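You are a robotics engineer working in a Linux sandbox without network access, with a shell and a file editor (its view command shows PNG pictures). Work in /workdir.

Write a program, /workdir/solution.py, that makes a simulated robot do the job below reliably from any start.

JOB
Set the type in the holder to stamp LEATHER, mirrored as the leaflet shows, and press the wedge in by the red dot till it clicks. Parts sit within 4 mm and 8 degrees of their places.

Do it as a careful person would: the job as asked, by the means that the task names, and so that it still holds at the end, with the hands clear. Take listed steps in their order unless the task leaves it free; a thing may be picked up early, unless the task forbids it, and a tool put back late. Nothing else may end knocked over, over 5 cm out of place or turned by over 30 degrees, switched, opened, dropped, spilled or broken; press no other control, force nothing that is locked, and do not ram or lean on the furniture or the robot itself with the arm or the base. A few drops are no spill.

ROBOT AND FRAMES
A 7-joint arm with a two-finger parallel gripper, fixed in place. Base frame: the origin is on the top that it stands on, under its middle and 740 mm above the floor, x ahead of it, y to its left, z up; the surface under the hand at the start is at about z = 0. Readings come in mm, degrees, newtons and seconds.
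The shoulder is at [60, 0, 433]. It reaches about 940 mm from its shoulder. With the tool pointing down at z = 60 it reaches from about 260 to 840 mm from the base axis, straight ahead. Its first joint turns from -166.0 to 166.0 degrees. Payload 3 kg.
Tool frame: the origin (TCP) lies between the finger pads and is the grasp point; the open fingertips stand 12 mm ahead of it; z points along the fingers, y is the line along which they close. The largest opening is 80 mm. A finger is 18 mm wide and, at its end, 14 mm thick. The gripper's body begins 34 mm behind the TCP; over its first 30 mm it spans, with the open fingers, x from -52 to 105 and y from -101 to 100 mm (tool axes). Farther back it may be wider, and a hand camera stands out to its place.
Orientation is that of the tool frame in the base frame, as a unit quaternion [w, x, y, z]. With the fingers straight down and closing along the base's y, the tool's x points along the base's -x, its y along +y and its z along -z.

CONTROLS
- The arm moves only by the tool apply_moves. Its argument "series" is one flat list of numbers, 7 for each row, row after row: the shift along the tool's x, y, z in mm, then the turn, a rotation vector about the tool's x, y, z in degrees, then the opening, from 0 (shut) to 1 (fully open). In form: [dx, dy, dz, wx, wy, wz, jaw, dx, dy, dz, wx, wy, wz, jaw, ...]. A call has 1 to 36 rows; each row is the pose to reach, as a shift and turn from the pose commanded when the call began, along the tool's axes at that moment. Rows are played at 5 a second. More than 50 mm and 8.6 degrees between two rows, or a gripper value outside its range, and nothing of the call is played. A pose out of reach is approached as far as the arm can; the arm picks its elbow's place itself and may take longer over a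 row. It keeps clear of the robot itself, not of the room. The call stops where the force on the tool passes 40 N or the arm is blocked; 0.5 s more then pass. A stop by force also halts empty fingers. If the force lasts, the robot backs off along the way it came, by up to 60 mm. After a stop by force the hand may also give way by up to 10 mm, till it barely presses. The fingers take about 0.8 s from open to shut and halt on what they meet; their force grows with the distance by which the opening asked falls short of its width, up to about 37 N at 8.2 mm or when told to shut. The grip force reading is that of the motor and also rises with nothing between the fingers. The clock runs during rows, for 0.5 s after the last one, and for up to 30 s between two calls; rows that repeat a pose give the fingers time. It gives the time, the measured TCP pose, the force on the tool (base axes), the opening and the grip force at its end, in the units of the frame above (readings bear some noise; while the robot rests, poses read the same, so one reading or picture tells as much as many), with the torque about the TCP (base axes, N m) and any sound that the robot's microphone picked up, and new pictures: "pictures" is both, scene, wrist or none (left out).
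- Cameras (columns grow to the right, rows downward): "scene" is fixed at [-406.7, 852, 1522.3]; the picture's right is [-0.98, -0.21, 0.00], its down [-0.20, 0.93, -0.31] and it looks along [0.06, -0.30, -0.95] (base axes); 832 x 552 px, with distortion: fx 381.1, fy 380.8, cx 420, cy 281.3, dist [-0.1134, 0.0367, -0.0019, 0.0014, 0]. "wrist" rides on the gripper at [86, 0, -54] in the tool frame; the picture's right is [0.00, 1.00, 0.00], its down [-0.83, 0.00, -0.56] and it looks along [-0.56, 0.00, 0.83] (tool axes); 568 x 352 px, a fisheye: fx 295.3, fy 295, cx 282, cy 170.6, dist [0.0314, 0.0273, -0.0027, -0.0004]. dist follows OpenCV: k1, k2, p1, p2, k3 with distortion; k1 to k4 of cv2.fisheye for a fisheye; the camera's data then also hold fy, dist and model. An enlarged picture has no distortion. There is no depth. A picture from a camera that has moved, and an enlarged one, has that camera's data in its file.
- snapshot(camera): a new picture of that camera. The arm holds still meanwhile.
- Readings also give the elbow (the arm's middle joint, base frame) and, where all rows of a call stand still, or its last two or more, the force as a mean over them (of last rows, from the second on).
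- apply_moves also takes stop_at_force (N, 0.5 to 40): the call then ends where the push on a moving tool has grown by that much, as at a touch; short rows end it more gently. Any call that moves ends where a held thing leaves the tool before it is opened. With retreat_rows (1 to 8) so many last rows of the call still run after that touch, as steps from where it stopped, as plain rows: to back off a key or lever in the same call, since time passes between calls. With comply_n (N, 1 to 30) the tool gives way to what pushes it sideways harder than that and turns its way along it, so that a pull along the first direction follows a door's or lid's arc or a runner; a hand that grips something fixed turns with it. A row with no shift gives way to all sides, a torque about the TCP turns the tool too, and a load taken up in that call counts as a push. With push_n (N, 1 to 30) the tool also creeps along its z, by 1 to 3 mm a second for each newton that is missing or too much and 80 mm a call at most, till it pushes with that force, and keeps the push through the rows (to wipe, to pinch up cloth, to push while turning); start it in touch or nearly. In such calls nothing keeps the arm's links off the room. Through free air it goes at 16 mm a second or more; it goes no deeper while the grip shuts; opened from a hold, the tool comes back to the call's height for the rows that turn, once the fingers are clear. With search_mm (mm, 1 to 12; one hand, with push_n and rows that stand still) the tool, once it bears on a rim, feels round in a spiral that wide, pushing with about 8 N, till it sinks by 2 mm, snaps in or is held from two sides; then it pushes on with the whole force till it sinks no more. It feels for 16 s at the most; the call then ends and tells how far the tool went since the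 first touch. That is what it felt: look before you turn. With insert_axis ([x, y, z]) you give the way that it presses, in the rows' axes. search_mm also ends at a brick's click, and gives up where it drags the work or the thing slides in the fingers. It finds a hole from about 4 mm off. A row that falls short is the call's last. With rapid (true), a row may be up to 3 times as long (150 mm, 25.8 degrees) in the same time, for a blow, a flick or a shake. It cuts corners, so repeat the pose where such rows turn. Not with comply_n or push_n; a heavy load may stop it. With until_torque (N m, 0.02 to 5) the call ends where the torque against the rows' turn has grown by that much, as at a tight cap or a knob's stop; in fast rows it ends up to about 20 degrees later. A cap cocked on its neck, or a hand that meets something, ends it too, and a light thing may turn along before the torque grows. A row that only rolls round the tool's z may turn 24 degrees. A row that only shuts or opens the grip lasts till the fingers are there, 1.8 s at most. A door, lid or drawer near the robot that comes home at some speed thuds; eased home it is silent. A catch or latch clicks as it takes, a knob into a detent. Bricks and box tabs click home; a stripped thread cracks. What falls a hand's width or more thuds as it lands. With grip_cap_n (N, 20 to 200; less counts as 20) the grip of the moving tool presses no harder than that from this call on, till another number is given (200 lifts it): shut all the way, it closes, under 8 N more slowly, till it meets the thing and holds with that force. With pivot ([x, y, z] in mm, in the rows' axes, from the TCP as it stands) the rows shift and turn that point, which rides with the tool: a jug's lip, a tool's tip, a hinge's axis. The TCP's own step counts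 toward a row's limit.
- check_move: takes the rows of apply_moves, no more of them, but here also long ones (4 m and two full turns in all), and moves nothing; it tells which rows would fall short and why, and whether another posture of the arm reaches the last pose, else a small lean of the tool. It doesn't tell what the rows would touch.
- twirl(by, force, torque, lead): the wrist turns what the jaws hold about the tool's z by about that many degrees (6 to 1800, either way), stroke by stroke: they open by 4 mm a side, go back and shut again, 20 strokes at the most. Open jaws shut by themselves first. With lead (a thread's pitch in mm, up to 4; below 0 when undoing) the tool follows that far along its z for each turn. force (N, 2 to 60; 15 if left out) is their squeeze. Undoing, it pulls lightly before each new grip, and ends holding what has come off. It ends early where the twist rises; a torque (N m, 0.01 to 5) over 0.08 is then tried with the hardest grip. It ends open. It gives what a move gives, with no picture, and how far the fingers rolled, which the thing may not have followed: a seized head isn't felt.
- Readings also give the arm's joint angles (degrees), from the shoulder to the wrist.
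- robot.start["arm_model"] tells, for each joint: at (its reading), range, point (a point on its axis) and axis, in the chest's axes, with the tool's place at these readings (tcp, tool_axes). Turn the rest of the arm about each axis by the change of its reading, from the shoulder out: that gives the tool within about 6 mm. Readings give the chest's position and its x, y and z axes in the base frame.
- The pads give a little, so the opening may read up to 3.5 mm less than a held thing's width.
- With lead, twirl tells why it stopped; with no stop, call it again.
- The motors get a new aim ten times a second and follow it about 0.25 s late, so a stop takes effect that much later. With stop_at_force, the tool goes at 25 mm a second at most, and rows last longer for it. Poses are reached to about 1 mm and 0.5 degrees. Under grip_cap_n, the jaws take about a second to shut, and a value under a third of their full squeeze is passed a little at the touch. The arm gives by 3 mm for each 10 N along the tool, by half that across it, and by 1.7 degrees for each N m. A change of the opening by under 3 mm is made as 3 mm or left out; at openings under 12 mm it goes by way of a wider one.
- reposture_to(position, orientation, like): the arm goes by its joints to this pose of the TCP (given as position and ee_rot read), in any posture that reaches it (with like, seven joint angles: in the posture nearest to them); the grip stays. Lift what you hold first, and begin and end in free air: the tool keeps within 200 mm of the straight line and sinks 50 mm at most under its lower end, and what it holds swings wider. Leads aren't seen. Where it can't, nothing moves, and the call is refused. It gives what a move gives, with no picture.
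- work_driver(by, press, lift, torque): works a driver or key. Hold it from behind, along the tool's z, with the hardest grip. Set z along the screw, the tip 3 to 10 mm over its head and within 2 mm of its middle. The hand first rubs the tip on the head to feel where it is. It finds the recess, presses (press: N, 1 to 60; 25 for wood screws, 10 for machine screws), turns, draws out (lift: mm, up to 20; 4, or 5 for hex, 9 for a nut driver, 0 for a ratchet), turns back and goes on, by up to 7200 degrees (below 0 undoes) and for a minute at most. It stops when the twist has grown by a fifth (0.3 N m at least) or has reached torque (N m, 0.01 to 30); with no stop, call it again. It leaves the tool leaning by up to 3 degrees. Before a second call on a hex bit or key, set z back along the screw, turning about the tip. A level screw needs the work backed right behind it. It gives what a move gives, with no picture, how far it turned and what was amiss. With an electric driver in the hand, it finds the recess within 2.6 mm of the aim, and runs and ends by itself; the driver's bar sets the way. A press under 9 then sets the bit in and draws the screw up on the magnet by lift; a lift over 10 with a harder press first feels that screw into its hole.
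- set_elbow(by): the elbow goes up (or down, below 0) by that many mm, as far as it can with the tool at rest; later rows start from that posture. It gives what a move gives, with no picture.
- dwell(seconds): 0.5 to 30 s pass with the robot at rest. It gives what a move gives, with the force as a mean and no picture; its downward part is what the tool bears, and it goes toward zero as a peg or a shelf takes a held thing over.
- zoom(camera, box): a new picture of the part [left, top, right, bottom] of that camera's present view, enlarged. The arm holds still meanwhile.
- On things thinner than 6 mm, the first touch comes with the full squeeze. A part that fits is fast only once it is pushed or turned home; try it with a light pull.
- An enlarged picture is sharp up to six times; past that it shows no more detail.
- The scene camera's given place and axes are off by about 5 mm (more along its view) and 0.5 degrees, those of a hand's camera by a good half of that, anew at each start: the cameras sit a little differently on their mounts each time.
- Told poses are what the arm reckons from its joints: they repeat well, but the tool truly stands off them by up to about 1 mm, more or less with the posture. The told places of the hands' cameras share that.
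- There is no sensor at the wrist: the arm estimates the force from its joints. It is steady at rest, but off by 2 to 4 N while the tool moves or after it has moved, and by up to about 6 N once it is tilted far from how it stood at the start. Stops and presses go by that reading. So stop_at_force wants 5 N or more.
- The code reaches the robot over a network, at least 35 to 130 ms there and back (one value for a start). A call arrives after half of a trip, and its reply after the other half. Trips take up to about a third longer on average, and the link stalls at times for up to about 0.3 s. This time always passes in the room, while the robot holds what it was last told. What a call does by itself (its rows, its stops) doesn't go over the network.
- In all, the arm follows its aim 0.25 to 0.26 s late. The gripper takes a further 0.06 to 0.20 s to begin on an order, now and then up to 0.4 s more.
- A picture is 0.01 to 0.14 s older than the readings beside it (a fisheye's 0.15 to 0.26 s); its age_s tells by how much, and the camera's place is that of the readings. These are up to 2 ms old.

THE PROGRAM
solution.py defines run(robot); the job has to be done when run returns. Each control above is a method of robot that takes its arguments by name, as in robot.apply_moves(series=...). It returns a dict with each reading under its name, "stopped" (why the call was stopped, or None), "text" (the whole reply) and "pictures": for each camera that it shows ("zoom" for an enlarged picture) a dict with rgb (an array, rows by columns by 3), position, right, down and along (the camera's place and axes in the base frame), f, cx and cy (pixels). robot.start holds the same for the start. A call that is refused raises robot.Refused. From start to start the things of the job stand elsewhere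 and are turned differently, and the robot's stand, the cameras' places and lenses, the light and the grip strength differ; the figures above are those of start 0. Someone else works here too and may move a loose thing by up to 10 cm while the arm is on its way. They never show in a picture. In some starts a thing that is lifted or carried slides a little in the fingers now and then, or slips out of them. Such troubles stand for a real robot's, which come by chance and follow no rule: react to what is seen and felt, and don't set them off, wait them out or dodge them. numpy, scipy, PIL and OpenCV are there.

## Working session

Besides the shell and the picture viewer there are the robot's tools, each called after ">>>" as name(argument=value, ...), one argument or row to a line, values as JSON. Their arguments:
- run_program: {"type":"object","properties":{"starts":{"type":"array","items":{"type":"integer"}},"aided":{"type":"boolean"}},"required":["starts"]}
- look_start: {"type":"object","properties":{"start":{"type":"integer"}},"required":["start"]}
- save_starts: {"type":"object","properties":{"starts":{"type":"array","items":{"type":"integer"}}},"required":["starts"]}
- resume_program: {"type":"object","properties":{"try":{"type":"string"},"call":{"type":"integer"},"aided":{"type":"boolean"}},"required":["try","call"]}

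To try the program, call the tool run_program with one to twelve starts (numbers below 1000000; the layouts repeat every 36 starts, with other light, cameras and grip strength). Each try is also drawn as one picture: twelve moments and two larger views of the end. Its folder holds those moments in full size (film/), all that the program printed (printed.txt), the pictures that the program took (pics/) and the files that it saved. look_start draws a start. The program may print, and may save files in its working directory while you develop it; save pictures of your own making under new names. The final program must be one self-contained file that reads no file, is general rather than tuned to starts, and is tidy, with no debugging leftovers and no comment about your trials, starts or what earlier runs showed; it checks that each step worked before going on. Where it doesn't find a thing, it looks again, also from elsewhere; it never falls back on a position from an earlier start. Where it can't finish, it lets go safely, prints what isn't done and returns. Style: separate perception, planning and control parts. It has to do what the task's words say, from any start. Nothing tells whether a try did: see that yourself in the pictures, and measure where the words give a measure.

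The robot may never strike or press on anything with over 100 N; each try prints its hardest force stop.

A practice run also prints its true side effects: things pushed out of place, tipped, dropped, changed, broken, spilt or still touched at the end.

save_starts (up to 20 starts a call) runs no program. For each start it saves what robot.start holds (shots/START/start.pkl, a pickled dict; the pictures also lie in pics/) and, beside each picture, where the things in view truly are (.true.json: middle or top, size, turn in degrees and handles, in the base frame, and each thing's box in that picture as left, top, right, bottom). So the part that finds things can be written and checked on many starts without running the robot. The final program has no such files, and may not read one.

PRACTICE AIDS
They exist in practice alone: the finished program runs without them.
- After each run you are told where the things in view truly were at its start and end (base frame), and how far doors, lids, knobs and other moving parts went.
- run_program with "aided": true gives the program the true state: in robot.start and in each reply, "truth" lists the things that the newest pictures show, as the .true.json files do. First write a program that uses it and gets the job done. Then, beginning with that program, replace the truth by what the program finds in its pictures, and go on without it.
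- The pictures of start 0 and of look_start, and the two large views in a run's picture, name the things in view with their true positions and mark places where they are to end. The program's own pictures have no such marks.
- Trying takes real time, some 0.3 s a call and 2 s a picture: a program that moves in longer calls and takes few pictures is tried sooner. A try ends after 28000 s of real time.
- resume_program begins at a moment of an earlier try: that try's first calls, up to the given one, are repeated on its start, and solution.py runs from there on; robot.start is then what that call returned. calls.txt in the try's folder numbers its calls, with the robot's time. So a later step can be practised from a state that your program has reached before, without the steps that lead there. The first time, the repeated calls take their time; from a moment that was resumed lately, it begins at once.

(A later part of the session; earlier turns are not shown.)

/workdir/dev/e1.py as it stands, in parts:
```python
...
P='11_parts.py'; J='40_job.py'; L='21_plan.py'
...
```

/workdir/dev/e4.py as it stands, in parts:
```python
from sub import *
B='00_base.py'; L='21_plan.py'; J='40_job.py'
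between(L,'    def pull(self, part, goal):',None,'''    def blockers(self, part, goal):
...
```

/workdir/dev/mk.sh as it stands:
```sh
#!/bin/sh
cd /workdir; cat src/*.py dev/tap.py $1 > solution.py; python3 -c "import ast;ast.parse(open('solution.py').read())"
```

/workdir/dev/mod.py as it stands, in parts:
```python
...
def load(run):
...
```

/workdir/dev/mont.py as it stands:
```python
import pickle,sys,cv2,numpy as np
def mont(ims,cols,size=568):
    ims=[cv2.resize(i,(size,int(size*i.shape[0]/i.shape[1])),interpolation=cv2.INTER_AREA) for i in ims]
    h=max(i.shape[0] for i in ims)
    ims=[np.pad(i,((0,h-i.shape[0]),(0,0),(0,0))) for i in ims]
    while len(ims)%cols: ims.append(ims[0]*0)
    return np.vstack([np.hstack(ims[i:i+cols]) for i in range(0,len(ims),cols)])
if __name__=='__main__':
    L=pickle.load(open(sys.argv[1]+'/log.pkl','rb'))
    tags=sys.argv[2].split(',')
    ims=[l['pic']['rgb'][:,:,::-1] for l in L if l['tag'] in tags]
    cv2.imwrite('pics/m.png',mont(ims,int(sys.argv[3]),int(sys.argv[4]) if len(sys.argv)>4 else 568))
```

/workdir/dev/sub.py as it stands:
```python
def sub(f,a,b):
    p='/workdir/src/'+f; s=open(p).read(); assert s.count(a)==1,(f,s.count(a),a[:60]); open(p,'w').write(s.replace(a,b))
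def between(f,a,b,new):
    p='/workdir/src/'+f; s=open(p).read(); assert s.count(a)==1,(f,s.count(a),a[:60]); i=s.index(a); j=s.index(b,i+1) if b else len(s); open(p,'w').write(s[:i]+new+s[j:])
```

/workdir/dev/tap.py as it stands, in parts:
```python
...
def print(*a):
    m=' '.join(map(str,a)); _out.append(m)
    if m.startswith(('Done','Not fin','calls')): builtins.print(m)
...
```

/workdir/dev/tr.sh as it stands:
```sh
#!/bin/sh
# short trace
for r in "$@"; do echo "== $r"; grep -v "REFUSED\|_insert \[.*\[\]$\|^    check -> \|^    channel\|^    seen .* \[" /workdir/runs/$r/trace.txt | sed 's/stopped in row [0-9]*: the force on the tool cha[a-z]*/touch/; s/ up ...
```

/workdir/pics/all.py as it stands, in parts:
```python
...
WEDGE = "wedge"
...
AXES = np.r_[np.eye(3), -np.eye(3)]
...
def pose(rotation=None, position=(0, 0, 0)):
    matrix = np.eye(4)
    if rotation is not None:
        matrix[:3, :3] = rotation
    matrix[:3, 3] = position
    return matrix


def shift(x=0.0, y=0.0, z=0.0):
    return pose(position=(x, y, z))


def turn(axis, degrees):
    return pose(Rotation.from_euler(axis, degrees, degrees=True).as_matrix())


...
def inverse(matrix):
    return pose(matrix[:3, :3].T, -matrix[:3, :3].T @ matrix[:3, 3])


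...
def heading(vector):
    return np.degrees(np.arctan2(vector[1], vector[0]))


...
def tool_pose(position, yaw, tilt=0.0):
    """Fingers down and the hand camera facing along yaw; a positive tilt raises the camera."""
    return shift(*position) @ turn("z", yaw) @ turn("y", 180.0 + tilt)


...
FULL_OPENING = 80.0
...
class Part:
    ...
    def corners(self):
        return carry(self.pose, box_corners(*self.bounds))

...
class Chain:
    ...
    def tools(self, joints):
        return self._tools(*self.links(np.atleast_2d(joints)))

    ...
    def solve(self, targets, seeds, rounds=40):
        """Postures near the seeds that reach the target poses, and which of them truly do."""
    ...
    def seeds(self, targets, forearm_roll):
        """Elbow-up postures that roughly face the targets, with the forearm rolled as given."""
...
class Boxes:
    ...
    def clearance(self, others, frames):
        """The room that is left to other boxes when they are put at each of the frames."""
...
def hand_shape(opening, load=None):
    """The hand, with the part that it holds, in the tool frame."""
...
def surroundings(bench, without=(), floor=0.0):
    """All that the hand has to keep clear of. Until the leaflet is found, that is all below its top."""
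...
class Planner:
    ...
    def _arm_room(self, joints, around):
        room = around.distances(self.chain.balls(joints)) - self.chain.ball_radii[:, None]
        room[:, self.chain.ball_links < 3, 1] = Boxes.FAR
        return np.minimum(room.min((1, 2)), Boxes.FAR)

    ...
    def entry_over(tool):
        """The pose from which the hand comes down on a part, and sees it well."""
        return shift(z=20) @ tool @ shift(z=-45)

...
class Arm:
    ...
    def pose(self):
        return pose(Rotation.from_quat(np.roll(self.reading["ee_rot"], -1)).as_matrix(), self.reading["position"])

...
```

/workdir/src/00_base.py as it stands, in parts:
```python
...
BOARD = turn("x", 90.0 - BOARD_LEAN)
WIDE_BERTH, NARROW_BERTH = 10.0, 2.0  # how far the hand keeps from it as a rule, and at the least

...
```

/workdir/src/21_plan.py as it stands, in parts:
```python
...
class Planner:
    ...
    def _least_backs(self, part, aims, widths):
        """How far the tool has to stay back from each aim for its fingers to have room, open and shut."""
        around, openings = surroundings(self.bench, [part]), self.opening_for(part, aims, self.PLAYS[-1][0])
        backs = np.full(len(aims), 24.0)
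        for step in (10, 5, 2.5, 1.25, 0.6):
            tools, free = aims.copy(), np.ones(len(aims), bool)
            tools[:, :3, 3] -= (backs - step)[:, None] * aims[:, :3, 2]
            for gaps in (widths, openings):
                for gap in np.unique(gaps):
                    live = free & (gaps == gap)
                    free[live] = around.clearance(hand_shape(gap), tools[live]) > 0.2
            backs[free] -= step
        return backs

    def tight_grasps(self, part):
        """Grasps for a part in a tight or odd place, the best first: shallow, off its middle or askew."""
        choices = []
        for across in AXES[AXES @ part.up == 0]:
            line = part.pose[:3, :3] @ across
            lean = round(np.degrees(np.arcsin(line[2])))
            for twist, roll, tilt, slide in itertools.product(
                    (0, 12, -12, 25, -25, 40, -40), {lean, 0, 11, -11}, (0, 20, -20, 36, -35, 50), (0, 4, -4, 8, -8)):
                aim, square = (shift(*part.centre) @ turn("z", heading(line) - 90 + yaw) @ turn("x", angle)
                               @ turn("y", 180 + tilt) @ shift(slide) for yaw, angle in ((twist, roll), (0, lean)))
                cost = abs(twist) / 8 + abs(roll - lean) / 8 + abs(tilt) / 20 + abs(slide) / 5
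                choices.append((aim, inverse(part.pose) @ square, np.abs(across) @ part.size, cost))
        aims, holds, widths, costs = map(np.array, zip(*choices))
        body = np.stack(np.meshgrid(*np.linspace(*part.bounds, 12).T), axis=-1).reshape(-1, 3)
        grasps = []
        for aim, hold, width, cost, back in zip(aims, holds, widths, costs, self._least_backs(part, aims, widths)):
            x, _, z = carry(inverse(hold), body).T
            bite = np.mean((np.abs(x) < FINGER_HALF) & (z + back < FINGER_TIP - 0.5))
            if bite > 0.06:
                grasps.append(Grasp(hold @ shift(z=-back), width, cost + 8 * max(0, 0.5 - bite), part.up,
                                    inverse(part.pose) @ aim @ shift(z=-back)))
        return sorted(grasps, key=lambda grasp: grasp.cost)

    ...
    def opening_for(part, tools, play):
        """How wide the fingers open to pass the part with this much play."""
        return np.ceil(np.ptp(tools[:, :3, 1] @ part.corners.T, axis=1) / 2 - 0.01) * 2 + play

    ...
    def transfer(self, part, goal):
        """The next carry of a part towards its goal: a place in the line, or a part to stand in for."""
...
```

View /workdir/pics/m.png

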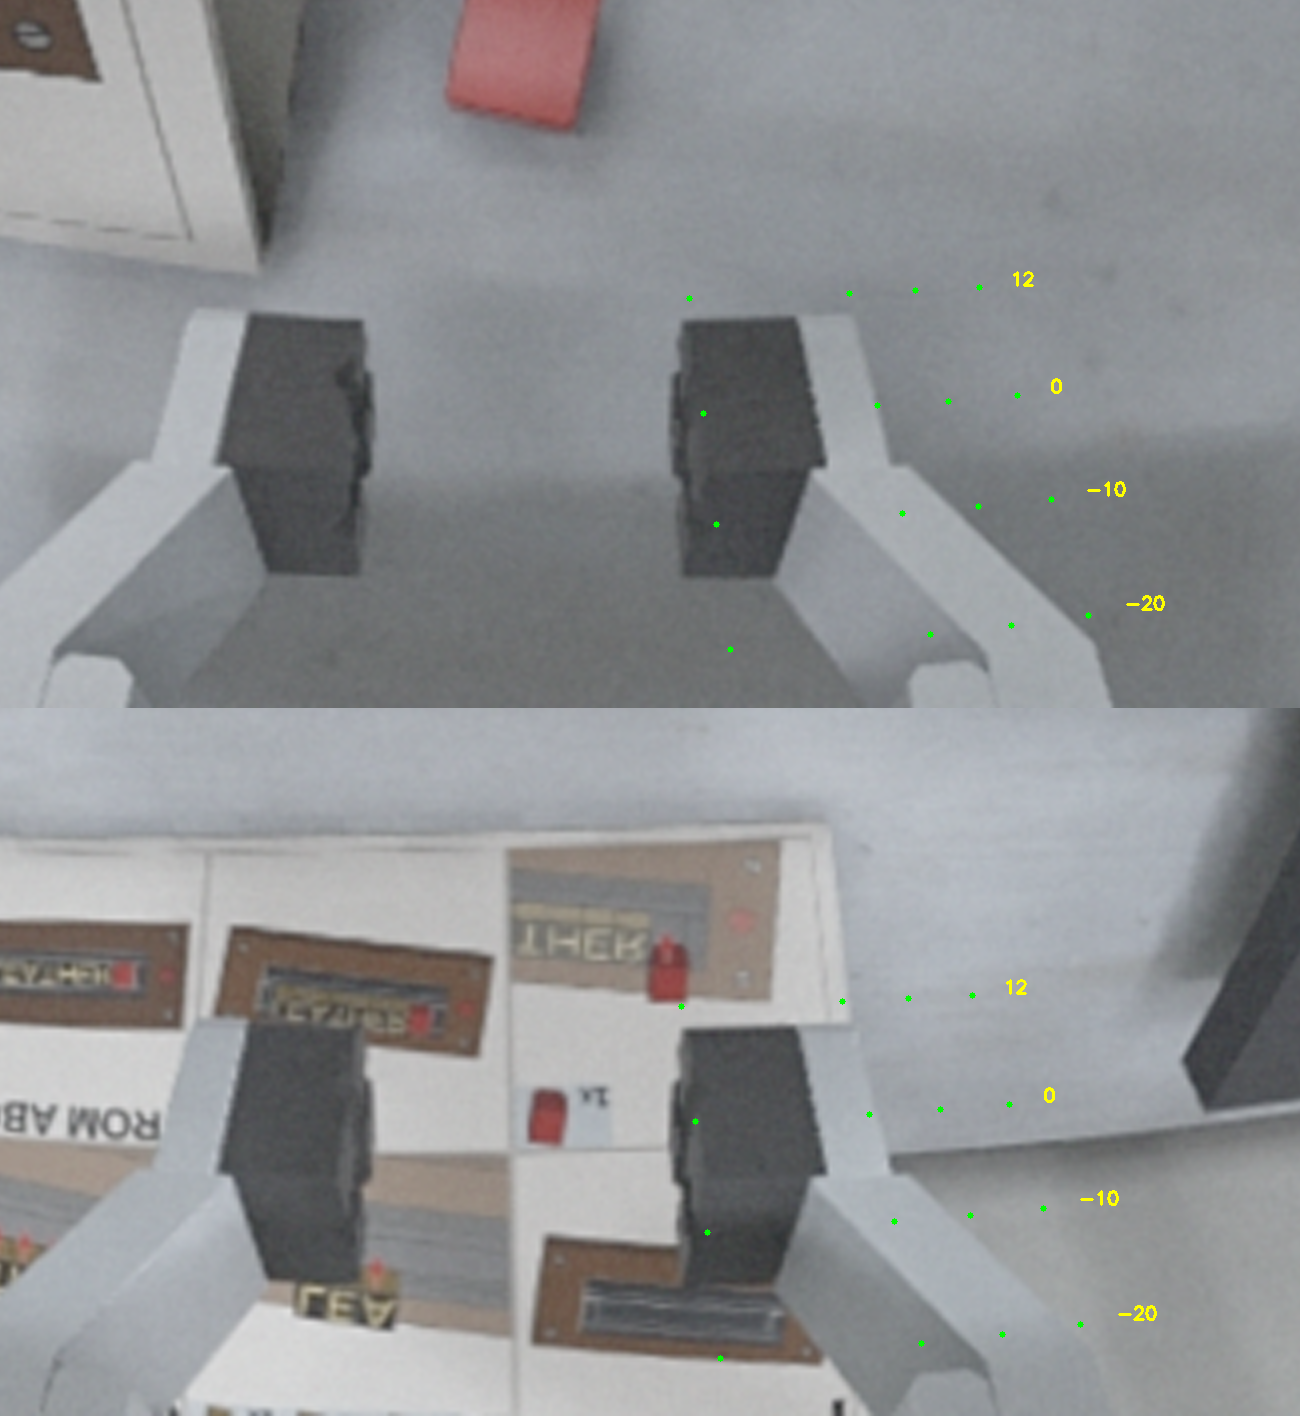

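```bash
cd /workdir/dev; cat > e5.py <<'E'
from sub import *
L='21_plan.py'
sub(L,'''        """How far the tool has to stay back from each aim for its fingers to have room, open and shut."""''','''        """How far the tool has to stay back from each aim for its fingers to have room all the way they shut."""''')
sub(L,'for gaps in (widths, openings):','for gaps in (widths, openings, np.ceil((widths + openings) / 4) * 2):')
between(L,'    def tight_grasps(self, part):','        aims, holds, widths, costs','''    def tight_grasps(self, part):
        """Grasps for a part in a tight or odd place, the best first.

        They may be shallow or askew, or lie so far to one side that a finger sweeps the part to the middle.
        """
        choices = []
        for across in AXES[AXES @ part.up == 0]:
            line = part.pose[:3, :3] @ across
            lean = round(np.degrees(np.arcsin(line[2])))
            manners = [*itertools.product((0, 12, -12, 25, -25, 40, -40), {lean, 0, 11, -11}, [0]),
                       *itertools.product((0, 12, -12), [lean], (12, -12, 22, -22))]
            for (twist, roll, sweep), tilt, slide in itertools.product(
                    manners, (0, 10, -10, 20, -20, 36, -35, 50), (0, 4, -4, 8, -8)):
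                aim, square = (shift(*part.centre) @ turn("z", heading(line) - 90 + yaw) @ turn("x", angle)
                               @ turn("y", 180 + tilt) @ shift(slide) for yaw, angle in ((twist, roll), (0, lean)))
                cost = (abs(twist) + abs(roll - lean) + abs(sweep)) / 8 + abs(tilt) / 20 + abs(slide) / 5
                choices.append((aim @ shift(y=sweep), inverse(part.pose) @ square, np.abs(across) @ part.size, cost))
''')
sub(L,'''        return np.ceil(np.ptp(tools[:, :3, 1] @ part.corners.T, axis=1) / 2 - 0.01) * 2 + play''','''        sideways = np.einsum("na,nka->nk", tools[:, :3, 1], part.corners - tools[:, None, :3, 3])
        return np.minimum(np.ceil(np.abs(sideways).max(1) - 0.01) * 2 + play, FULL_OPENING)''')
E
python3 e5.py; cat > t30.py <<'E'
from mod import *
for run in ('030_start103','030_start67','031_start103','031_start67'):
  d=load(run); self=pl=d['planner']; b=d['full']; part=E=[p for p in b.loose if p.name==WEDGE][0]; pl.failed=[]
  for b.berth in (10,6,2):
    t0=time.time(); t=pl.transfer(E,7)
    D=lambda T:'tilt %.0f yaw %.0f %s'%(np.degrees(np.arctan2(T[2,0],-T[2,2])),heading(-T[:3,0]),T[:3,3])
    print(run,b.berth,t and (D(t.pick.pose),'%.1f %.1f'%(t.cost,t.grasp.cost),t.opening),'%.1f'%(time.time()-t0))
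E
python3 t30.py
```

```text
030_start103 10 None 2.9
030_start103 6 ('tilt -20 yaw 140 [801.13 145.74  22.84]', '24.6 12.4', np.float64(42.0)) 3.2
030_start103 2 ('tilt 10 yaw -2 [795.19 154.87  20.95]', '15.9 2.9', np.float64(30.0)) 2.6
030_start67 10 None 3.0
030_start67 6 None 3.2
030_start67 2 ('tilt 10 yaw -2 [796.46 154.9   23.95]', '16.6 4.3', np.float64(34.0)) 2.6
031_start103 10 None 2.7
031_start103 6 None 2.8
031_start103 2 ('tilt 10 yaw -6 [791.62 140.14  26.71]', '21.4 8.2', np.float64(80.0)) 2.8
031_start67 10 None 2.8
031_start67 6 None 3.1
031_start67 2 None 3.4
```

```bash
cd /workdir/dev; cat > t33.py <<'E'
from mod import *
d=load('030_start67'); self=pl=d['planner']; b=d['full']; part=E=[p for p in b.loose if p.name==WEDGE][0]; pl.failed=[]
b.berth=0; around=surroundings(b,[E])
def per_box(T,w):
    h=hand_shape(w); out=[]
    for k in range(len(h.centres)):
        one=copy.copy(h); one.axes,one.centres,one.halves,one.margins=h.axes[k:k+1],h.centres[k:k+1],h.halves[k:k+1],h.margins[k:k+1]
        out.append(around.clearance(one,T[None])[0])
    return np.array(out).round()
for yaw,tilt,slide,sw in itertools.product((-4,176),(0,5,10,15,20),(4,),(0,22)):
    s=1 if yaw<0 else -1
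    T=shift(z=8)@tool_pose(E.centre+(slide,-sw,0),yaw,tilt*s); P=np.array([T,pl.entry_over(T)])
    j,ok=pl.chain.solve(P,pl.chain.seeds(P,0))
    print(yaw,tilt,slide,sw,per_box(T,28+2*sw),per_box(P[1],28+2*sw).min(),ok,pl._arm_room(j,around).round(),j[1].round())
E
python3 t33.py
```

```text
-4 0 4 0 [  3. -13.  25. -24.  -8.   2.  22.   2.  24.] -9.0 [ True  True] [-29.   3.] [12. 67.  0. 64.  0. 49. 16.]
-4 0 4 22 [  4. -12.  25.  -5.  11.   2.  24.   2.  24.] -8.0 [ True  True] [-12.  20.] [10. 66.  0. 66.  0. 48. 14.]
-4 5 4 0 [  6.  -4.  25. -20.  -4.   1.  23.   1.  23.] 4.0 [ True  True] [-24.   8.] [11. 73.  1. 52.  0. 60. 15.]
-4 5 4 22 [ 8. -2. 25. -1. 16.  1. 23.  1. 23.] 5.0 [ True  True] [-7. 24.] [10. 71.  1. 55.  0. 58. 14.]
-4 10 4 0 [ 10.   5.  25. -16.   1.   1.  22.   1.  22.] 16.0 [False False] [-14.  19.] [11. 94.  3. 11. -0. 85. 15.]
-4 10 4 22 [11.  7. 25.  3. 20.  1. 22.  1. 22.] 19.0 [False  True] [ 1. 25.] [ 9. 83.  2. 32.  1. 75. 13.]
-4 15 4 0 [ 13.  15.  25. -12.   3.   0.  21.   0.  21.] 20.0 [False False] [-1. 22.] [10. 79.  3. 39.  0. 76. 15.]
-4 15 4 22 [15. 17. 25.  7. 23.  0. 21.  0. 21.] 25.0 [False False] [13. 25.] [ 8. 78.  3. 41.  0. 76. 13.]
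-4 20 4 0 [17. 25. 25. -8.  6. -0. 20. -0. 20.] 23.0 [False False] [ 8. 25.] [ 9. 80.  4. 37.  0. 82. 14.]
-4 20 4 22 [18. 25. 25. 11. 25. -0. 20. -0. 20.] 25.0 [False False] [21. 25.] [ 7. 79.  4. 38.  0. 81. 13.]
176 0 4 0 [  3.   3. -16.  25.  25.   2.  24.   2.  22.] 0.0 [ True  True] [-29.   3.] [  12.   67.    0.   64.    0.   49. -164.]
176 0 4 22 [  4.   4. -12.  25.  25.   2.  24.   2.  24.] 8.0 [ True  True] [-12.  20.] [  10.   66.    0.   66.    0.   48. -166.]
176 5 4 0 [  6.  12. -12.  25.  25.   1.  23.   1.  23.] 3.0 [ True  True] [-24.   8.] [  11.   73.    1.   52.    0.   60. -165.]
176 5 4 22 [  8.  13. -10.  25.  25.   1.  23.   1.  23.] 15.0 [ True  True] [-7. 25.] [  10.   71.    1.   55.    0.   58. -166.]
176 10 4 0 [10. 21. -8. 25. 25.  1. 22.  1. 22.] 5.0 [False False] [-17.  14.] [  10.   80.    3.   37.   -0.   72. -165.]
176 10 4 22 [11. 22. -6. 25. 25.  1. 22.  1. 22.] 23.0 [False  True] [ 1. 25.] [   9.   83.    2.   32.    1.   75. -167.]
176 15 4 0 [13. 25. -3. 25. 25.  0. 21.  0. 21.] 13.0 [False False] [-1. 22.] [   9.   79.    3.   39.    0.   76. -165.]
176 15 4 22 [15. 25. -1. 25. 25.  0. 21.  0. 21.] 25.0 [False False] [13. 25.] [   8.   78.    3.   41.    0.   76. -167.]
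176 20 4 0 [17. 25.  3. 25. 25. -0. 20. -0. 20.] 22.0 [False False] [ 8. 25.] [   9.   80.    4.   37.    0.   82. -166.]
176 20 4 22 [18. 25.  4. 25. 25. -0. 20. -0. 20.] 25.0 [False False] [21. 25.] [   7.   79.    4.   38.    0.   81. -167.]
```

```bash
cd /workdir/dev; cat > e6.py <<'E'
from sub import *
L='21_plan.py'
sub(L,'''.reshape(-1, 3)
        grasps = []
        for aim, hold''','''.reshape(-1, 3)
        sides = ConvexHull(part.outline).equations
        body = body[(body @ sides[:, :3].T + sides[:, 3] < 0.01).all(1)]
        grasps = []
        for aim, hold''')
sub(L,'cost + 8 * max(0, 0.5 - bite)','cost + 20 * max(0, 0.5 - bite)')
E
python3 e6.py; sed -i 's/in (10,6,2)/in (10,4,2,0)/' t30.py; python3 t30.py
```

```text
030_start103 10 None 2.9
030_start103 4 ('tilt 10 yaw -2 [795.6  154.37  23.37]', '20.1 7.7', np.float64(34.0)) 2.7
030_start103 2 ('tilt 10 yaw -2 [795.19 154.87  20.95]', '17.7 4.7', np.float64(30.0)) 2.5
030_start103 0 ('tilt 10 yaw -2 [795.19 154.87  20.95]', '17.6 4.7', np.float64(30.0)) 2.5
030_start67 10 None 2.8
030_start67 4 None 3.2
030_start67 2 ('tilt 10 yaw -2 [796.46 154.9   23.95]', '20.7 8.3', np.float64(34.0)) 2.7
030_start67 0 ('tilt 10 yaw -2 [795.96 155.52  20.95]', '18.0 4.7', np.float64(30.0)) 2.6
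031_start103 10 None 2.7
031_start103 4 None 2.9
031_start103 2 None 3.0
031_start103 0 ('tilt 10 yaw -6 [790.65 140.24  21.2 ]', '21.1 7.6', np.float64(80.0)) 2.6
031_start67 10 None 2.6
031_start67 4 None 2.8
031_start67 2 None 2.9
031_start67 0 ('tilt 10 yaw -8 [792.12 139.09  24.25]', '22.6 9.7', np.float64(76.0)) 2.6
```

```bash
cd /workdir; sed -i 's/^WIDE_BERTH, NARROW_BERTH = 10.0, 2.0/WIDE_BERTH, NARROW_BERTH = 10.0, 1.0/' src/00_base.py; dev/mk.sh
```

```text
(no output)
```

>>> run_program(
  starts=[103,67],
)

```text
start 103: the program ran to its end; ended at 636 s after 431 calls; force stops 0; side effects: none; picture: runs/032_start103/film.png
truly, at the start (base frame, mm): letter l type middle [276.0, -3.0, 12.0], turned -147.0 degrees; letter e type middle [517.0, 35.0, 12.0], turned 151.0 degrees; letter a type middle [703.0, 74.0, 12.0], turned -91.0 degrees; letter t type middle [418.0, -196.0, 12.0], turned 68.0 degrees; letter h type middle [892.0, -61.0, 12.0], turned -128.0 degrees; letter e type middle [676.0, -97.0, 12.0], turned -85.0 degrees; letter r type middle [209.0, -150.0, 12.0], turned 32.0 degrees; locking wedge middle [793.0, 158.0, 8.0], turned -94.0 degrees; letter f type middle [225.0, -75.0, 12.0], turned -3.0 degrees
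truly, at the end (base frame, mm): letter l type middle [528.0, -55.0, 36.0], turned 0.0 degrees; letter e type middle [455.0, -55.0, 36.0], turned 0.0 degrees; letter a type middle [500.0, -55.0, 36.0], turned 0.0 degrees; letter t type middle [485.0, -55.0, 36.0], turned 0.0 degrees; letter h type middle [470.0, -55.0, 36.0], turned -180.0 degrees; letter e type middle [515.0, -55.0, 36.0], turned 0.0 degrees; letter r type middle [441.0, -55.0, 36.0], turned 0.0 degrees; locking wedge middle [424.0, -55.0, 35.0], turned 1.0 degrees; letter p type middle [655.0, -5.0, 12.0], turned 5.0 degrees; stamp leaflet middle [548.0, 208.0, 133.0], turned 2.0 degrees; letter f type middle [225.0, -75.0, 12.0], turned -3.0 degrees; letter k type middle [725.0, -75.0, 12.0], turned -6.0 degrees
Done: the line is set for LEATHER, mirrored, and the wedge has clicked.
calls 431 pics 115 t 636.3 cpu 70 setbacks 3 slips 3 refusals 1

start 67: the program ran to its end; ended at 490 s after 323 calls; force stops 0; side effects: none; picture: runs/032_start67/film.png
truly, at the start (base frame, mm): letter l type middle [276.0, -3.0, 12.0], turned -147.0 degrees; letter e type middle [517.0, 35.0, 12.0], turned 151.0 degrees; letter a type middle [703.0, 74.0, 12.0], turned -91.0 degrees; letter t type middle [418.0, -196.0, 12.0], turned 68.0 degrees; letter e type middle [676.0, -97.0, 12.0], turned -85.0 degrees; letter r type middle [209.0, -150.0, 12.0], turned 32.0 degrees; stamp leaflet middle [548.0, 208.0, 133.0], turned 2.0 degrees; letter p type middle [655.0, -5.0, 12.0], turned 5.0 degrees
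truly, at the end (base frame, mm): letter l type middle [528.0, -55.0, 36.0], turned 0.0 degrees; letter e type middle [515.0, -55.0, 36.0], turned 0.0 degrees; letter a type middle [500.0, -55.0, 36.0], turned 0.0 degrees; letter t type middle [485.0, -55.0, 36.0], turned 0.0 degrees; letter h type middle [470.0, -55.0, 36.0], turned -180.0 degrees; letter e type middle [455.0, -55.0, 36.0], turned 0.0 degrees; letter r type middle [441.0, -55.0, 36.0], turned 0.0 degrees; locking wedge middle [424.0, -55.0, 35.0], turned -1.0 degrees; letter p type middle [655.0, -5.0, 12.0], turned 5.0 degrees; stamp leaflet middle [548.0, 208.0, 133.0], turned 2.0 degrees; letter k type middle [725.0, -75.0, 12.0], turned -6.0 degrees; letter f type middle [225.0, -75.0, 12.0], turned -3.0 degrees
Done: the line is set for LEATHER, mirrored, and the wedge has clicked.
calls 323 pics 75 t 490.2 cpu 35 setbacks 0 slips 0 refusals 0
```

```bash
cd /workdir; W=170 dev/tr.sh 032_start103 | grep -A14 "examine wedge" | head -30; rm -rf /tmp/src_032; cp -r src /tmp/src_032
```

```text
#334 t=451 examine wedge[797 155 10]?
 scan -> +wedge[793 157 10]? -wedge
 examine -> +wedge[794 157 8] up[1 0 0] yaw86 -wedge
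#350 t=488 carry wedge[794 157 8] up[1 0 0] yaw86 table tilt 10->10 cost 17.2 to [ 414.6 -192.6 21.2]
 #363 t=513 _set_down [ -60. -137.6 22.4] F [-0.7 1.1 1.6] w 20.5 touch []
#365 t=516 examine wedge[ 414 -190 8]?
 scan -> +wedge[ 412 -191 10]?
 examine -> +wedge[ 413 -192 8] up[1 0 0] yaw10 -wedge
#381 t=554 carry wedge[ 413 -192 8] up[1 0 0] yaw10 table tilt -35->55 cost 5.7 to [ 424. -193.9 20. ]
 #394 t=588 _set_down [ -49.3 -138.7 20.1] F [1.8 2.1 1.9] w 17.3 touch []
#397 t=592 examine wedge[ 414 -190 10]?
 scan -> +wedge[ 415 -192 10]?
 examine -> +wedge[ 414 -191 10] yaw159 -wedge
#404 t=600 carry wedge[ 414 -191 10] yaw159 LINE tilt -0->-0 cost 1.2 to [424. -55.4 46.5]
 seen wedge None
#423 t=624 press_wedge 
 #424 t=625 press_wedge [-52.7 0.1 85.2] F [ 0.1 0.5 -0.3] w 0.0 []
 #426 t=628 press_wedge [-53.4 -0. 64.8] F [-0.2 1.5 -0.1] w 0.0 []
 #427 t=632 press_wedge [-53.5 -0. 57.4] F [-1.6 1.7 7.9] w 0.0 touch ['heard: snap']
 #428 t=633 press_wedge [-53.5 0.2 95.2] F [-0.4 -1.2 -1.5] w 0.0 []
 read_line -> [0, 1, 2, 3, 4, 5, 6, 7] of 8
Done: the line is set for LEATHER, mirrored, and the wedge has clicked.
calls 431 pics 115 t 636.3 cpu 70 setbacks 3 slips 3 refusals 1
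```

>>> run_program(
  starts=[122,123,124,125,126,127,128,129,130,131,132,134],
)

```text
start 122: the program ran to its end; ended at 367 s after 255 calls; force stops 0; side effects: none; picture: runs/033_start122/film.png
truly, at the start (base frame, mm): letter l type middle [391.0, 43.0, 12.0], turned 167.0 degrees; letter e type middle [349.0, -134.0, 12.0], turned -33.0 degrees; letter a type middle [709.0, -333.0, 12.0], turned -146.0 degrees; letter t type middle [371.0, -45.0, 12.0], turned 15.0 degrees; letter h type middle [651.0, -468.0, 12.0], turned 67.0 degrees; letter e type middle [413.0, -367.0, 12.0], turned -93.0 degrees; letter r type middle [243.0, 48.0, 12.0], turned 3.0 degrees; locking wedge middle [596.0, -325.0, 8.0], turned 11.0 degrees; letter f type middle [318.0, 0.0, 12.0], turned -48.0 degrees; letter p type middle [672.0, -254.0, 12.0], turned -40.0 degrees; letter k type middle [672.0, -353.0, 12.0], turned -51.0 degrees; stamp leaflet middle [766.0, -2.0, 133.0], turned -51.0 degrees
truly, at the end (base frame, mm): letter l type middle [547.0, -200.0, 36.0], turned -45.0 degrees; letter e type middle [537.0, -191.0, 36.0], turned -45.0 degrees; letter a type middle [527.0, -180.0, 36.0], turned -45.0 degrees; letter t type middle [516.0, -169.0, 36.0], turned -45.0 degrees; letter h type middle [506.0, -159.0, 36.0], turned 135.0 degrees; letter e type middle [495.0, -148.0, 36.0], turned -45.0 degrees; letter r type middle [485.0, -138.0, 36.0], turned -45.0 degrees; locking wedge middle [473.0, -126.0, 35.0], turned -45.0 degrees; letter p type middle [672.0, -254.0, 12.0], turned -40.0 degrees; stamp leaflet middle [766.0, -2.0, 133.0], turned -51.0 degrees; letter f type middle [318.0, 0.0, 12.0], turned -48.0 degrees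; letter k type middle [672.0, -353.0, 12.0], turned -51.0 degrees
Done: the line is set for LEATHER, mirrored, and the wedge has clicked.
calls 255 pics 65 t 366.5 cpu 28 setbacks 0 slips 0 refusals 0

start 123: the program ran to its end; ended at 780 s after 489 calls; force stops 0; side effects: none; picture: runs/033_start123/film.png
truly, at the start (base frame, mm): letter l type middle [240.0, -144.0, 12.0], turned 94.0 degrees; letter e type middle [300.0, -63.0, 12.0], turned -17.0 degrees; letter a type middle [654.0, -168.0, 12.0], turned 178.0 degrees; letter t type middle [314.0, -104.0, 12.0], turned 140.0 degrees; letter h type middle [840.0, -265.0, 12.0], turned 86.0 degrees; letter e type middle [609.0, -211.0, 12.0], turned -105.0 degrees; locking wedge middle [642.0, 28.0, 8.0], turned 119.0 degrees; letter p type middle [655.0, -105.0, 12.0], turned 5.0 degrees; letter k type middle [725.0, -175.0, 12.0], turned -6.0 degrees; stamp leaflet middle [392.0, 102.0, 133.0], turned -1.0 degrees
truly, at the end (base frame, mm): letter l type middle [528.0, -155.0, 36.0], turned 0.0 degrees; letter e type middle [455.0, -155.0, 36.0], turned 0.0 degrees; letter a type middle [500.0, -155.0, 36.0], turned 0.0 degrees; letter t type middle [485.0, -155.0, 36.0], turned 0.0 degrees; letter h type middle [470.0, -155.0, 36.0], turned -180.0 degrees; letter e type middle [515.0, -155.0, 36.0], turned 0.0 degrees; letter r type middle [440.0, -155.0, 36.0], turned 0.0 degrees; locking wedge middle [424.0, -155.0, 35.0], turned 0.0 degrees; letter p type middle [655.0, -105.0, 12.0], turned 5.0 degrees; stamp leaflet middle [392.0, 102.0, 133.0], turned -1.0 degrees; letter k type middle [725.0, -175.0, 12.0], turned -6.0 degrees; letter f type middle [225.0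, -175.0, 12.0], turned -3.0 degrees
Done: the line is set for LEATHER, mirrored, and the wedge has clicked.
calls 489 pics 138 t 779.8 cpu 117 setbacks 7 slips 7 refusals 1

start 124: the program ran to its end; ended at 466 s after 330 calls; force stops 1, the hardest at 40 N; side effects: none; picture: runs/033_start124/film.png
truly, at the start (base frame, mm): letter l type middle [24.0, 371.0, 12.0], turned 18.0 degrees; letter e type middle [188.0, 284.0, 12.0], turned -18.0 degrees; letter a type middle [626.0, 249.0, 12.0], turned 146.0 degrees; letter t type middle [158.0, 144.0, 12.0], turned 103.0 degrees; letter h type middle [745.0, 234.0, 12.0], turned 60.0 degrees; letter e type middle [486.0, 190.0, 12.0], turned -65.0 degrees; letter r type middle [6.0, 306.0, 12.0], turned 119.0 degrees; locking wedge middle [697.0, 232.0, 8.0], turned -12.0 degrees; letter k type middle [575.0, 175.0, 12.0], turned -6.0 degrees; letter p type middle [505.0, 245.0, 12.0], turned 5.0 degrees
truly, at the end (base frame, mm): letter l type middle [378.0, 195.0, 36.0], turned 0.0 degrees; letter e type middle [305.0, 195.0, 36.0], turned 0.0 degrees; letter a type middle [350.0, 195.0, 36.0], turned 0.0 degrees; letter t type middle [335.0, 195.0, 36.0], turned 0.0 degrees; letter h type middle [320.0, 195.0, 36.0], turned 0.0 degrees; letter e type middle [365.0, 195.0, 36.0], turned 0.0 degrees; letter r type middle [291.0, 195.0, 36.0], turned 0.0 degrees; locking wedge middle [274.0, 195.0, 35.0], turned 0.0 degrees; letter p type middle [505.0, 245.0, 12.0], turned 5.0 degrees; stamp leaflet middle [305.0, 461.0, 133.0], turned 6.0 degrees; letter f type middle [75.0, 175.0, 12.0], turned -3.0 degrees; letter k type middle [575.0, 175.0, 12.0], turned -6.0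 degrees
Done: the line is set for LEATHER, mirrored, and the wedge has clicked.
calls 330 pics 77 t 465.7 cpu 32 setbacks 1 slips 1 refusals 0

start 125: the program ran to its end; ended at 411 s after 273 calls; force stops 0; side effects: none; picture: runs/033_start125/film.png
truly, at the start (base frame, mm): letter l type middle [369.0, 1.0, 12.0], turned -154.0 degrees; letter e type middle [511.0, 26.0, 12.0], turned 174.0 degrees; letter a type middle [642.0, -223.0, 12.0], turned 49.0 degrees; letter t type middle [433.0, 28.0, 12.0], turned -94.0 degrees; letter h type middle [650.0, -461.0, 12.0], turned -141.0 degrees; letter e type middle [554.0, -335.0, 12.0], turned -125.0 degrees; letter r type middle [277.0, 133.0, 12.0], turned -122.0 degrees; locking wedge middle [705.0, -507.0, 8.0], turned 17.0 degrees; stamp leaflet middle [723.0, 64.0, 133.0], turned -41.0 degrees; letter f type middle [318.0, 0.0, 12.0], turned -48.0 degrees; letter p type middle [672.0, -254.0, 12.0], turned -40.0 degrees
truly, at the end (base frame, mm): letter l type middle [547.0, -200.0, 36.0], turned -45.0 degrees; letter e type middle [495.0, -149.0, 36.0], turned -45.0 degrees; letter a type middle [527.0, -180.0, 36.0], turned -45.0 degrees; letter t type middle [516.0, -169.0, 36.0], turned -45.0 degrees; letter h type middle [505.0, -159.0, 36.0], turned -45.0 degrees; letter e type middle [538.0, -191.0, 36.0], turned -45.0 degrees; letter r type middle [485.0, -139.0, 36.0], turned -45.0 degrees; locking wedge middle [473.0, -126.0, 35.0], turned -45.0 degrees; letter p type middle [672.0, -254.0, 12.0], turned -40.0 degrees; stamp leaflet middle [723.0, 64.0, 133.0], turned -41.0 degrees; letter f type middle [318.0, 0.0, 12.0], turned -48.0 degrees; letter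 k type middle [672.0, -353.0, 12.0], turned -51.0 degrees
Done: the line is set for LEATHER, mirrored, and the wedge has clicked.
calls 273 pics 70 t 410.5 cpu 40 setbacks 0 slips 0 refusals 0

start 126: the program ran to its end; ended at 500 s after 350 calls; force stops 0; side effects: none; picture: runs/033_start126/film.png
truly, at the start (base frame, mm): letter l type middle [291.0, -196.0, 12.0], turned 124.0 degrees; letter e type middle [290.0, -320.0, 12.0], turned -135.0 degrees; letter a type middle [194.0, -624.0, 12.0], turned -110.0 degrees; letter t type middle [52.0, -427.0, 12.0], turned 140.0 degrees; letter h type middle [207.0, -667.0, 12.0], turned -114.0 degrees; letter e type middle [25.0, -621.0, 12.0], turned 150.0 degrees; letter r type middle [226.0, -160.0, 12.0], turned 167.0 degrees; locking wedge middle [232.0, -810.0, 8.0], turned -117.0 degrees; stamp leaflet middle [522.0, -399.0, 133.0], turned -95.0 degrees; letter f type middle [225.0, -225.0, 12.0], turned -93.0 degrees; letter p type middle [295.0, -655.0, 12.0], turned -85.0 degrees; letter k type middle [225.0, -725.0, 12.0], turned -96.0 degrees
truly, at the end (base frame, mm): letter l type middle [245.0, -528.0, 36.0], turned -90.0 degrees; letter e type middle [245.0, -515.0, 36.0], turned -90.0 degrees; letter a type middle [245.0, -500.0, 36.0], turned -90.0 degrees; letter t type middle [245.0, -485.0, 36.0], turned -90.0 degrees; letter h type middle [245.0, -470.0, 36.0], turned -90.0 degrees; letter e type middle [245.0, -455.0, 36.0], turned -90.0 degrees; letter r type middle [245.0, -441.0, 36.0], turned -90.0 degrees; locking wedge middle [245.0, -424.0, 35.0], turned 90.0 degrees; letter p type middle [295.0, -655.0, 12.0], turned -85.0 degrees; stamp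 leaflet middle [522.0, -399.0, 133.0], turned -95.0 degrees; letter k type middle [225.0, -725.0, 12.0], turned -96.0 degrees; letter f type middle [225.0, -225.0, 12.0], turned -93.0 degrees
Done: the line is set for LEATHER, mirrored, and the wedge has clicked.
calls 350 pics 84 t 499.8 cpu 40 setbacks 3 slips 1 refusals 0

start 127: the program ran to its end; ended at 531 s after 366 calls; force stops 0; side effects: none; picture: runs/033_start127/film.png
truly, at the start (base frame, mm): letter l type middle [317.0, -258.0, 12.0], turned 35.0 degrees; letter e type middle [219.0, -244.0, 12.0], turned 42.0 degrees; letter a type middle [263.0, -647.0, 12.0], turned -164.0 degrees; letter t type middle [122.0, -306.0, 12.0], turned 85.0 degrees; letter h type middle [202.0, -753.0, 12.0], turned -22.0 degrees; letter e type middle [68.0, -471.0, 12.0], turned 130.0 degrees; letter r type middle [297.0, -159.0, 12.0], turned 148.0 degrees; locking wedge middle [134.0, -792.0, 8.0], turned -118.0 degrees; stamp leaflet middle [487.0, -431.0, 133.0], turned -101.0 degrees; letter f type middle [225.0, -175.0, 12.0], turned -93.0 degrees
truly, at the end (base frame, mm): letter l type middle [245.0, -478.0, 36.0], turned -90.0 degrees; letter e type middle [245.0, -465.0, 36.0], turned -90.0 degrees; letter a type middle [245.0, -450.0, 36.0], turned -90.0 degrees; letter t type middle [245.0, -435.0, 36.0], turned -90.0 degrees; letter h type middle [245.0, -420.0, 36.0], turned -90.0 degrees; letter e type middle [245.0, -405.0, 36.0], turned -90.0 degrees; letter r type middle [245.0, -391.0, 36.0], turned -90.0 degrees; locking wedge middle [245.0, -374.0, 35.0], turned -90.0 degrees; stamp leaflet middle [487.0, -431.0, 133.0], turned -101.0 degrees; letter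 p type middle [295.0, -605.0, 12.0], turned -85.0 degrees; letter f type middle [225.0, -175.0, 12.0], turned -93.0 degrees; letter k type middle [225.0, -675.0, 12.0], turned -96.0 degrees
Done: the line is set for LEATHER, mirrored, and the wedge has clicked.
calls 366 pics 99 t 530.6 cpu 54 setbacks 2 slips 2 refusals 0

start 128: the program ran to its end; ended at 432 s after 311 calls; force stops 0; side effects: none; picture: runs/033_start128/film.png
truly, at the start (base frame, mm): letter l type middle [328.0, -89.0, 12.0], turned -76.0 degrees; letter e type middle [337.0, -15.0, 12.0], turned -58.0 degrees; letter a type middle [690.0, -86.0, 12.0], turned -44.0 degrees; letter t type middle [279.0, -228.0, 12.0], turned -9.0 degrees; letter h type middle [717.0, -302.0, 12.0], turned 141.0 degrees; letter e type middle [652.0, -191.0, 12.0], turned -29.0 degrees; letter r type middle [55.0, -228.0, 12.0], turned 21.0 degrees; locking wedge middle [714.0, -224.0, 8.0], turned -6.0 degrees; letter f type middle [225.0, -175.0, 12.0], turned -3.0 degrees
truly, at the end (base frame, mm): letter l type middle [528.0, -155.0, 36.0], turned 0.0 degrees; letter e type middle [515.0, -155.0, 36.0], turned 0.0 degrees; letter a type middle [500.0, -155.0, 36.0], turned 0.0 degrees; letter t type middle [485.0, -155.0, 36.0], turned 0.0 degrees; letter h type middle [470.0, -155.0, 36.0], turned 180.0 degrees; letter e type middle [455.0, -155.0, 36.0], turned 0.0 degrees; letter r type middle [440.0, -155.0, 36.0], turned 0.0 degrees; locking wedge middle [424.0, -155.0, 35.0], turned 0.0 degrees; letter p type middle [655.0, -105.0, 12.0], turned 5.0 degrees; stamp leaflet middle [586.0, 83.0, 133.0], turned 2.0 degrees; letter k type middle [725.0, -175.0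, 12.0], turned -6.0 degrees; letter f type middle [225.0, -175.0, 12.0], turned -3.0 degrees
Done: the line is set for LEATHER, mirrored, and the wedge has clicked.
calls 311 pics 76 t 431.9 cpu 35 setbacks 2 slips 1 refusals 1

start 129: the program ran to its end; ended at 400 s after 282 calls; force stops 0; side effects: none; picture: runs/033_start129/film.png
truly, at the start (base frame, mm): letter l type middle [151.0, -278.0, 12.0], turned -125.0 degrees; letter e type middle [194.0, -264.0, 12.0], turned -118.0 degrees; letter a type middle [526.0, -395.0, 12.0], turned -120.0 degrees; letter t type middle [139.0, -408.0, 12.0], turned 180.0 degrees; letter h type middle [396.0, -651.0, 12.0], turned -108.0 degrees; letter e type middle [490.0, -414.0, 12.0], turned -156.0 degrees; letter r type middle [23.0, -193.0, 12.0], turned -46.0 degrees; locking wedge middle [524.0, -525.0, 8.0], turned 19.0 degrees; letter f type middle [106.0, -212.0, 12.0], turned -48.0 degrees
truly, at the end (base frame, mm): letter l type middle [335.0, -412.0, 36.0], turned -45.0 degrees; letter e type middle [283.0, -361.0, 36.0], turned -45.0 degrees; letter a type middle [315.0, -392.0, 36.0], turned -45.0 degrees; letter t type middle [304.0, -382.0, 36.0], turned -45.0 degrees; letter h type middle [293.0, -371.0, 36.0], turned -45.0 degrees; letter e type middle [326.0, -403.0, 36.0], turned -45.0 degrees; letter r type middle [273.0, -350.0, 36.0], turned -45.0 degrees; locking wedge middle [261.0, -339.0, 35.0], turned -45.0 degrees; letter p type middle [460.0, -467.0, 12.0], turned -40.0 degrees; stamp leaflet middle [464.0, -116.0, 133.0], turned -44.0 degrees; letter f type middle [106.0, -212.0, 12.0], turned -48.0 degrees; letter k type middle [460.0, -566.0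, 12.0], turned -51.0 degrees
Done: the line is set for LEATHER, mirrored, and the wedge has clicked.
calls 282 pics 74 t 400.2 cpu 26 setbacks 2 slips 1 refusals 0

start 130: the program ran to its end; ended at 480 s after 299 calls; force stops 0; side effects: none; picture: runs/033_start130/film.png
truly, at the start (base frame, mm): letter l type middle [324.0, 65.0, 12.0], turned -159.0 degrees; letter e type middle [493.0, 26.0, 12.0], turned -153.0 degrees; letter a type middle [636.0, -168.0, 12.0], turned -174.0 degrees; letter t type middle [366.0, -54.0, 12.0], turned 117.0 degrees; letter h type middle [713.0, -502.0, 12.0], turned 59.0 degrees; letter e type middle [527.0, -407.0, 12.0], turned -10.0 degrees; letter r type middle [259.0, 121.0, 12.0], turned -120.0 degrees; locking wedge middle [754.0, -365.0, 8.0], turned -59.0 degrees; letter f type middle [318.0, 0.0, 12.0], turned -48.0 degrees; letter p type middle [672.0, -254.0, 12.0], turned -40.0 degrees; letter k type middle [672.0, -353.0, 12.0], turned -51.0 degrees; stamp leaflet middle [718.0, 34.0, 133.0], turned -44.0 degrees
truly, at the end (base frame, mm): letter l type middle [547.0, -200.0, 36.0], turned -45.0 degrees; letter e type middle [495.0, -148.0, 36.0], turned -45.0 degrees; letter a type middle [527.0, -180.0, 36.0], turned -45.0 degrees; letter t type middle [516.0, -169.0, 36.0], turned -45.0 degrees; letter h type middle [506.0, -158.0, 36.0], turned 135.0 degrees; letter e type middle [538.0, -191.0, 36.0], turned -45.0 degrees; letter r type middle [485.0, -139.0, 36.0], turned -45.0 degrees; locking wedge middle [473.0, -126.0, 35.0], turned -45.0 degrees; letter p type middle [672.0, -254.0, 12.0], turned -40.0 degrees; stamp leaflet middle [718.0, 34.0, 133.0],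 turned -44.0 degrees; letter f type middle [318.0, 0.0, 12.0], turned -48.0 degrees; letter k type middle [672.0, -353.0, 12.0], turned -51.0 degrees
Done: the line is set for LEATHER, mirrored, and the wedge has clicked.
calls 299 pics 76 t 480.2 cpu 50 setbacks 0 slips 0 refusals 0

start 131: the program ran to its end; ended at 962 s after 610 calls; force stops 0; side effects: none; picture: runs/033_start131/film.png
truly, at the start (base frame, mm): letter l type middle [432.0, 60.0, 12.0], turned 52.0 degrees; letter e type middle [372.0, 40.0, 12.0], turned -49.0 degrees; letter a type middle [654.0, -343.0, 12.0], turned 79.0 degrees; letter t type middle [485.0, 11.0, 12.0], turned -64.0 degrees; letter h type middle [690.0, -432.0, 12.0], turned 83.0 degrees; letter e type middle [377.0, -242.0, 12.0], turned 76.0 degrees; letter r type middle [262.0, 128.0, 12.0], turned 73.0 degrees; locking wedge middle [671.0, -300.0, 8.0], turned 79.0 degrees; letter k type middle [601.0, -283.0, 12.0], turned -51.0 degrees; letter p type middle [601.0, -184.0, 12.0], turned -40.0 degrees; stamp leaflet middle [679.0, 25.0, 133.0], turned -44.0 degrees
truly, at the end (base frame, mm): letter l type middle [476.0, -130.0, 36.0], turned -45.0 degrees; letter e type middle [467.0, -120.0, 36.0], turned -45.0 degrees; letter a type middle [456.0, -110.0, 36.0], turned -45.0 degrees; letter t type middle [445.0, -99.0, 36.0], turned -45.0 degrees; letter h type middle [434.0, -88.0, 36.0], turned 135.0 degrees; letter e type middle [424.0, -78.0, 36.0], turned -45.0 degrees; letter r type middle [414.0, -68.0, 36.0], turned -45.0 degrees; locking wedge middle [402.0, -56.0, 35.0], turned -45.0 degrees; letter p type middle [601.0, -184.0, 12.0], turned -40.0 degrees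; stamp leaflet middle [679.0, 25.0, 133.0], turned -44.0 degrees; letter k type middle [601.0, -283.0, 12.0], turned -51.0 degrees; letter f type middle [247.0, 71.0, 12.0], turned -48.0 degrees
Done: the line is set for LEATHER, mirrored, and the wedge has clicked.
calls 610 pics 171 t 961.9 cpu 167 setbacks 9 slips 7 refusals 0

start 132: the program ran to its end; ended at 447 s after 282 calls; force stops 0; side effects: none; picture: runs/033_start132/film.png
truly, at the start (base frame, mm): letter l type middle [293.0, -210.0, 12.0], turned -80.0 degrees; letter e type middle [264.0, -156.0, 12.0], turned -170.0 degrees; letter a type middle [260.0, -513.0, 12.0], turned -117.0 degrees; letter t type middle [142.0, -234.0, 12.0], turned 103.0 degrees; letter h type middle [226.0, -709.0, 12.0], turned -159.0 degrees; letter e type middle [33.0, -504.0, 12.0], turned 61.0 degrees; letter r type middle [270.0, -95.0, 12.0], turned 58.0 degrees; locking wedge middle [340.0, -621.0, 8.0], turned 147.0 degrees; letter k type middle [175.0, -625.0, 12.0], turned -96.0 degrees; letter p type middle [245.0, -555.0, 12.0], turned -85.0 degrees
truly, at the end (base frame, mm): letter l type middle [195.0, -428.0, 36.0], turned -90.0 degrees; letter e type middle [195.0, -355.0, 36.0], turned -90.0 degrees; letter a type middle [195.0, -400.0, 36.0], turned -90.0 degrees; letter t type middle [195.0, -385.0, 36.0], turned -90.0 degrees; letter h type middle [195.0, -370.0, 36.0], turned -90.0 degrees; letter e type middle [195.0, -415.0, 36.0], turned -90.0 degrees; letter r type middle [195.0, -341.0, 36.0], turned -90.0 degrees; locking wedge middle [195.0, -324.0, 35.0], turned -90.0 degrees; letter p type middle [245.0, -555.0, 12.0], turned -85.0 degrees;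 letter f type middle [175.0, -125.0, 12.0], turned -93.0 degrees; letter k type middle [175.0, -625.0, 12.0], turned -96.0 degrees; stamp leaflet middle [506.0, -434.0, 133.0], turned -91.0 degrees
Done: the line is set for LEATHER, mirrored, and the wedge has clicked.
calls 282 pics 74 t 447.1 cpu 47 setbacks 0 slips 0 refusals 0

start 134: the program ran to its end; ended at 520 s after 374 calls; force stops 0; side effects: none; picture: runs/033_start134/film.png
truly, at the start (base frame, mm): letter l type middle [356.0, 227.0, 12.0], turned 29.0 degrees; letter e type middle [481.0, 67.0, 12.0], turned -167.0 degrees; letter a type middle [516.0, -286.0, 12.0], turned 128.0 degrees; letter t type middle [191.0, 57.0, 12.0], turned -19.0 degrees; letter h type middle [694.0, -294.0, 12.0], turned 105.0 degrees; letter e type middle [461.0, -143.0, 12.0], turned -87.0 degrees; letter r type middle [252.0, 280.0, 12.0], turned -31.0 degrees; locking wedge middle [584.0, -313.0, 8.0], turned 2.0 degrees; letter k type middle [530.0, -212.0, 12.0], turned -51.0 degrees; letter p type middle [530.0, -113.0, 12.0], turned -40.0 degrees
truly, at the end (base frame, mm): letter l type middle [405.0, -59.0, 36.0], turned -45.0 degrees; letter e type middle [396.0, -50.0, 36.0], turned -45.0 degrees; letter a type middle [386.0, -39.0, 36.0], turned -45.0 degrees; letter t type middle [374.0, -28.0, 36.0], turned -45.0 degrees; letter h type middle [364.0, -17.0, 36.0], turned 135.0 degrees; letter e type middle [354.0, -7.0, 36.0], turned -45.0 degrees; letter r type middle [344.0, 3.0, 36.0], turned -45.0 degrees; locking wedge middle [331.0, 15.0, 35.0], turned 135.0 degrees; letter p type middle [530.0, -113.0, 12.0], turned -40.0 degrees; stamp leaflet middle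 [599.0, 193.0, 133.0], turned -48.0 degrees; letter k type middle [530.0, -212.0, 12.0], turned -51.0 degrees; letter f type middle [177.0, 141.0, 12.0], turned -48.0 degrees
Done: the line is set for LEATHER, mirrored, and the wedge has clicked.
calls 374 pics 98 t 519.5 cpu 38 setbacks 4 slips 3 refusals 0
```

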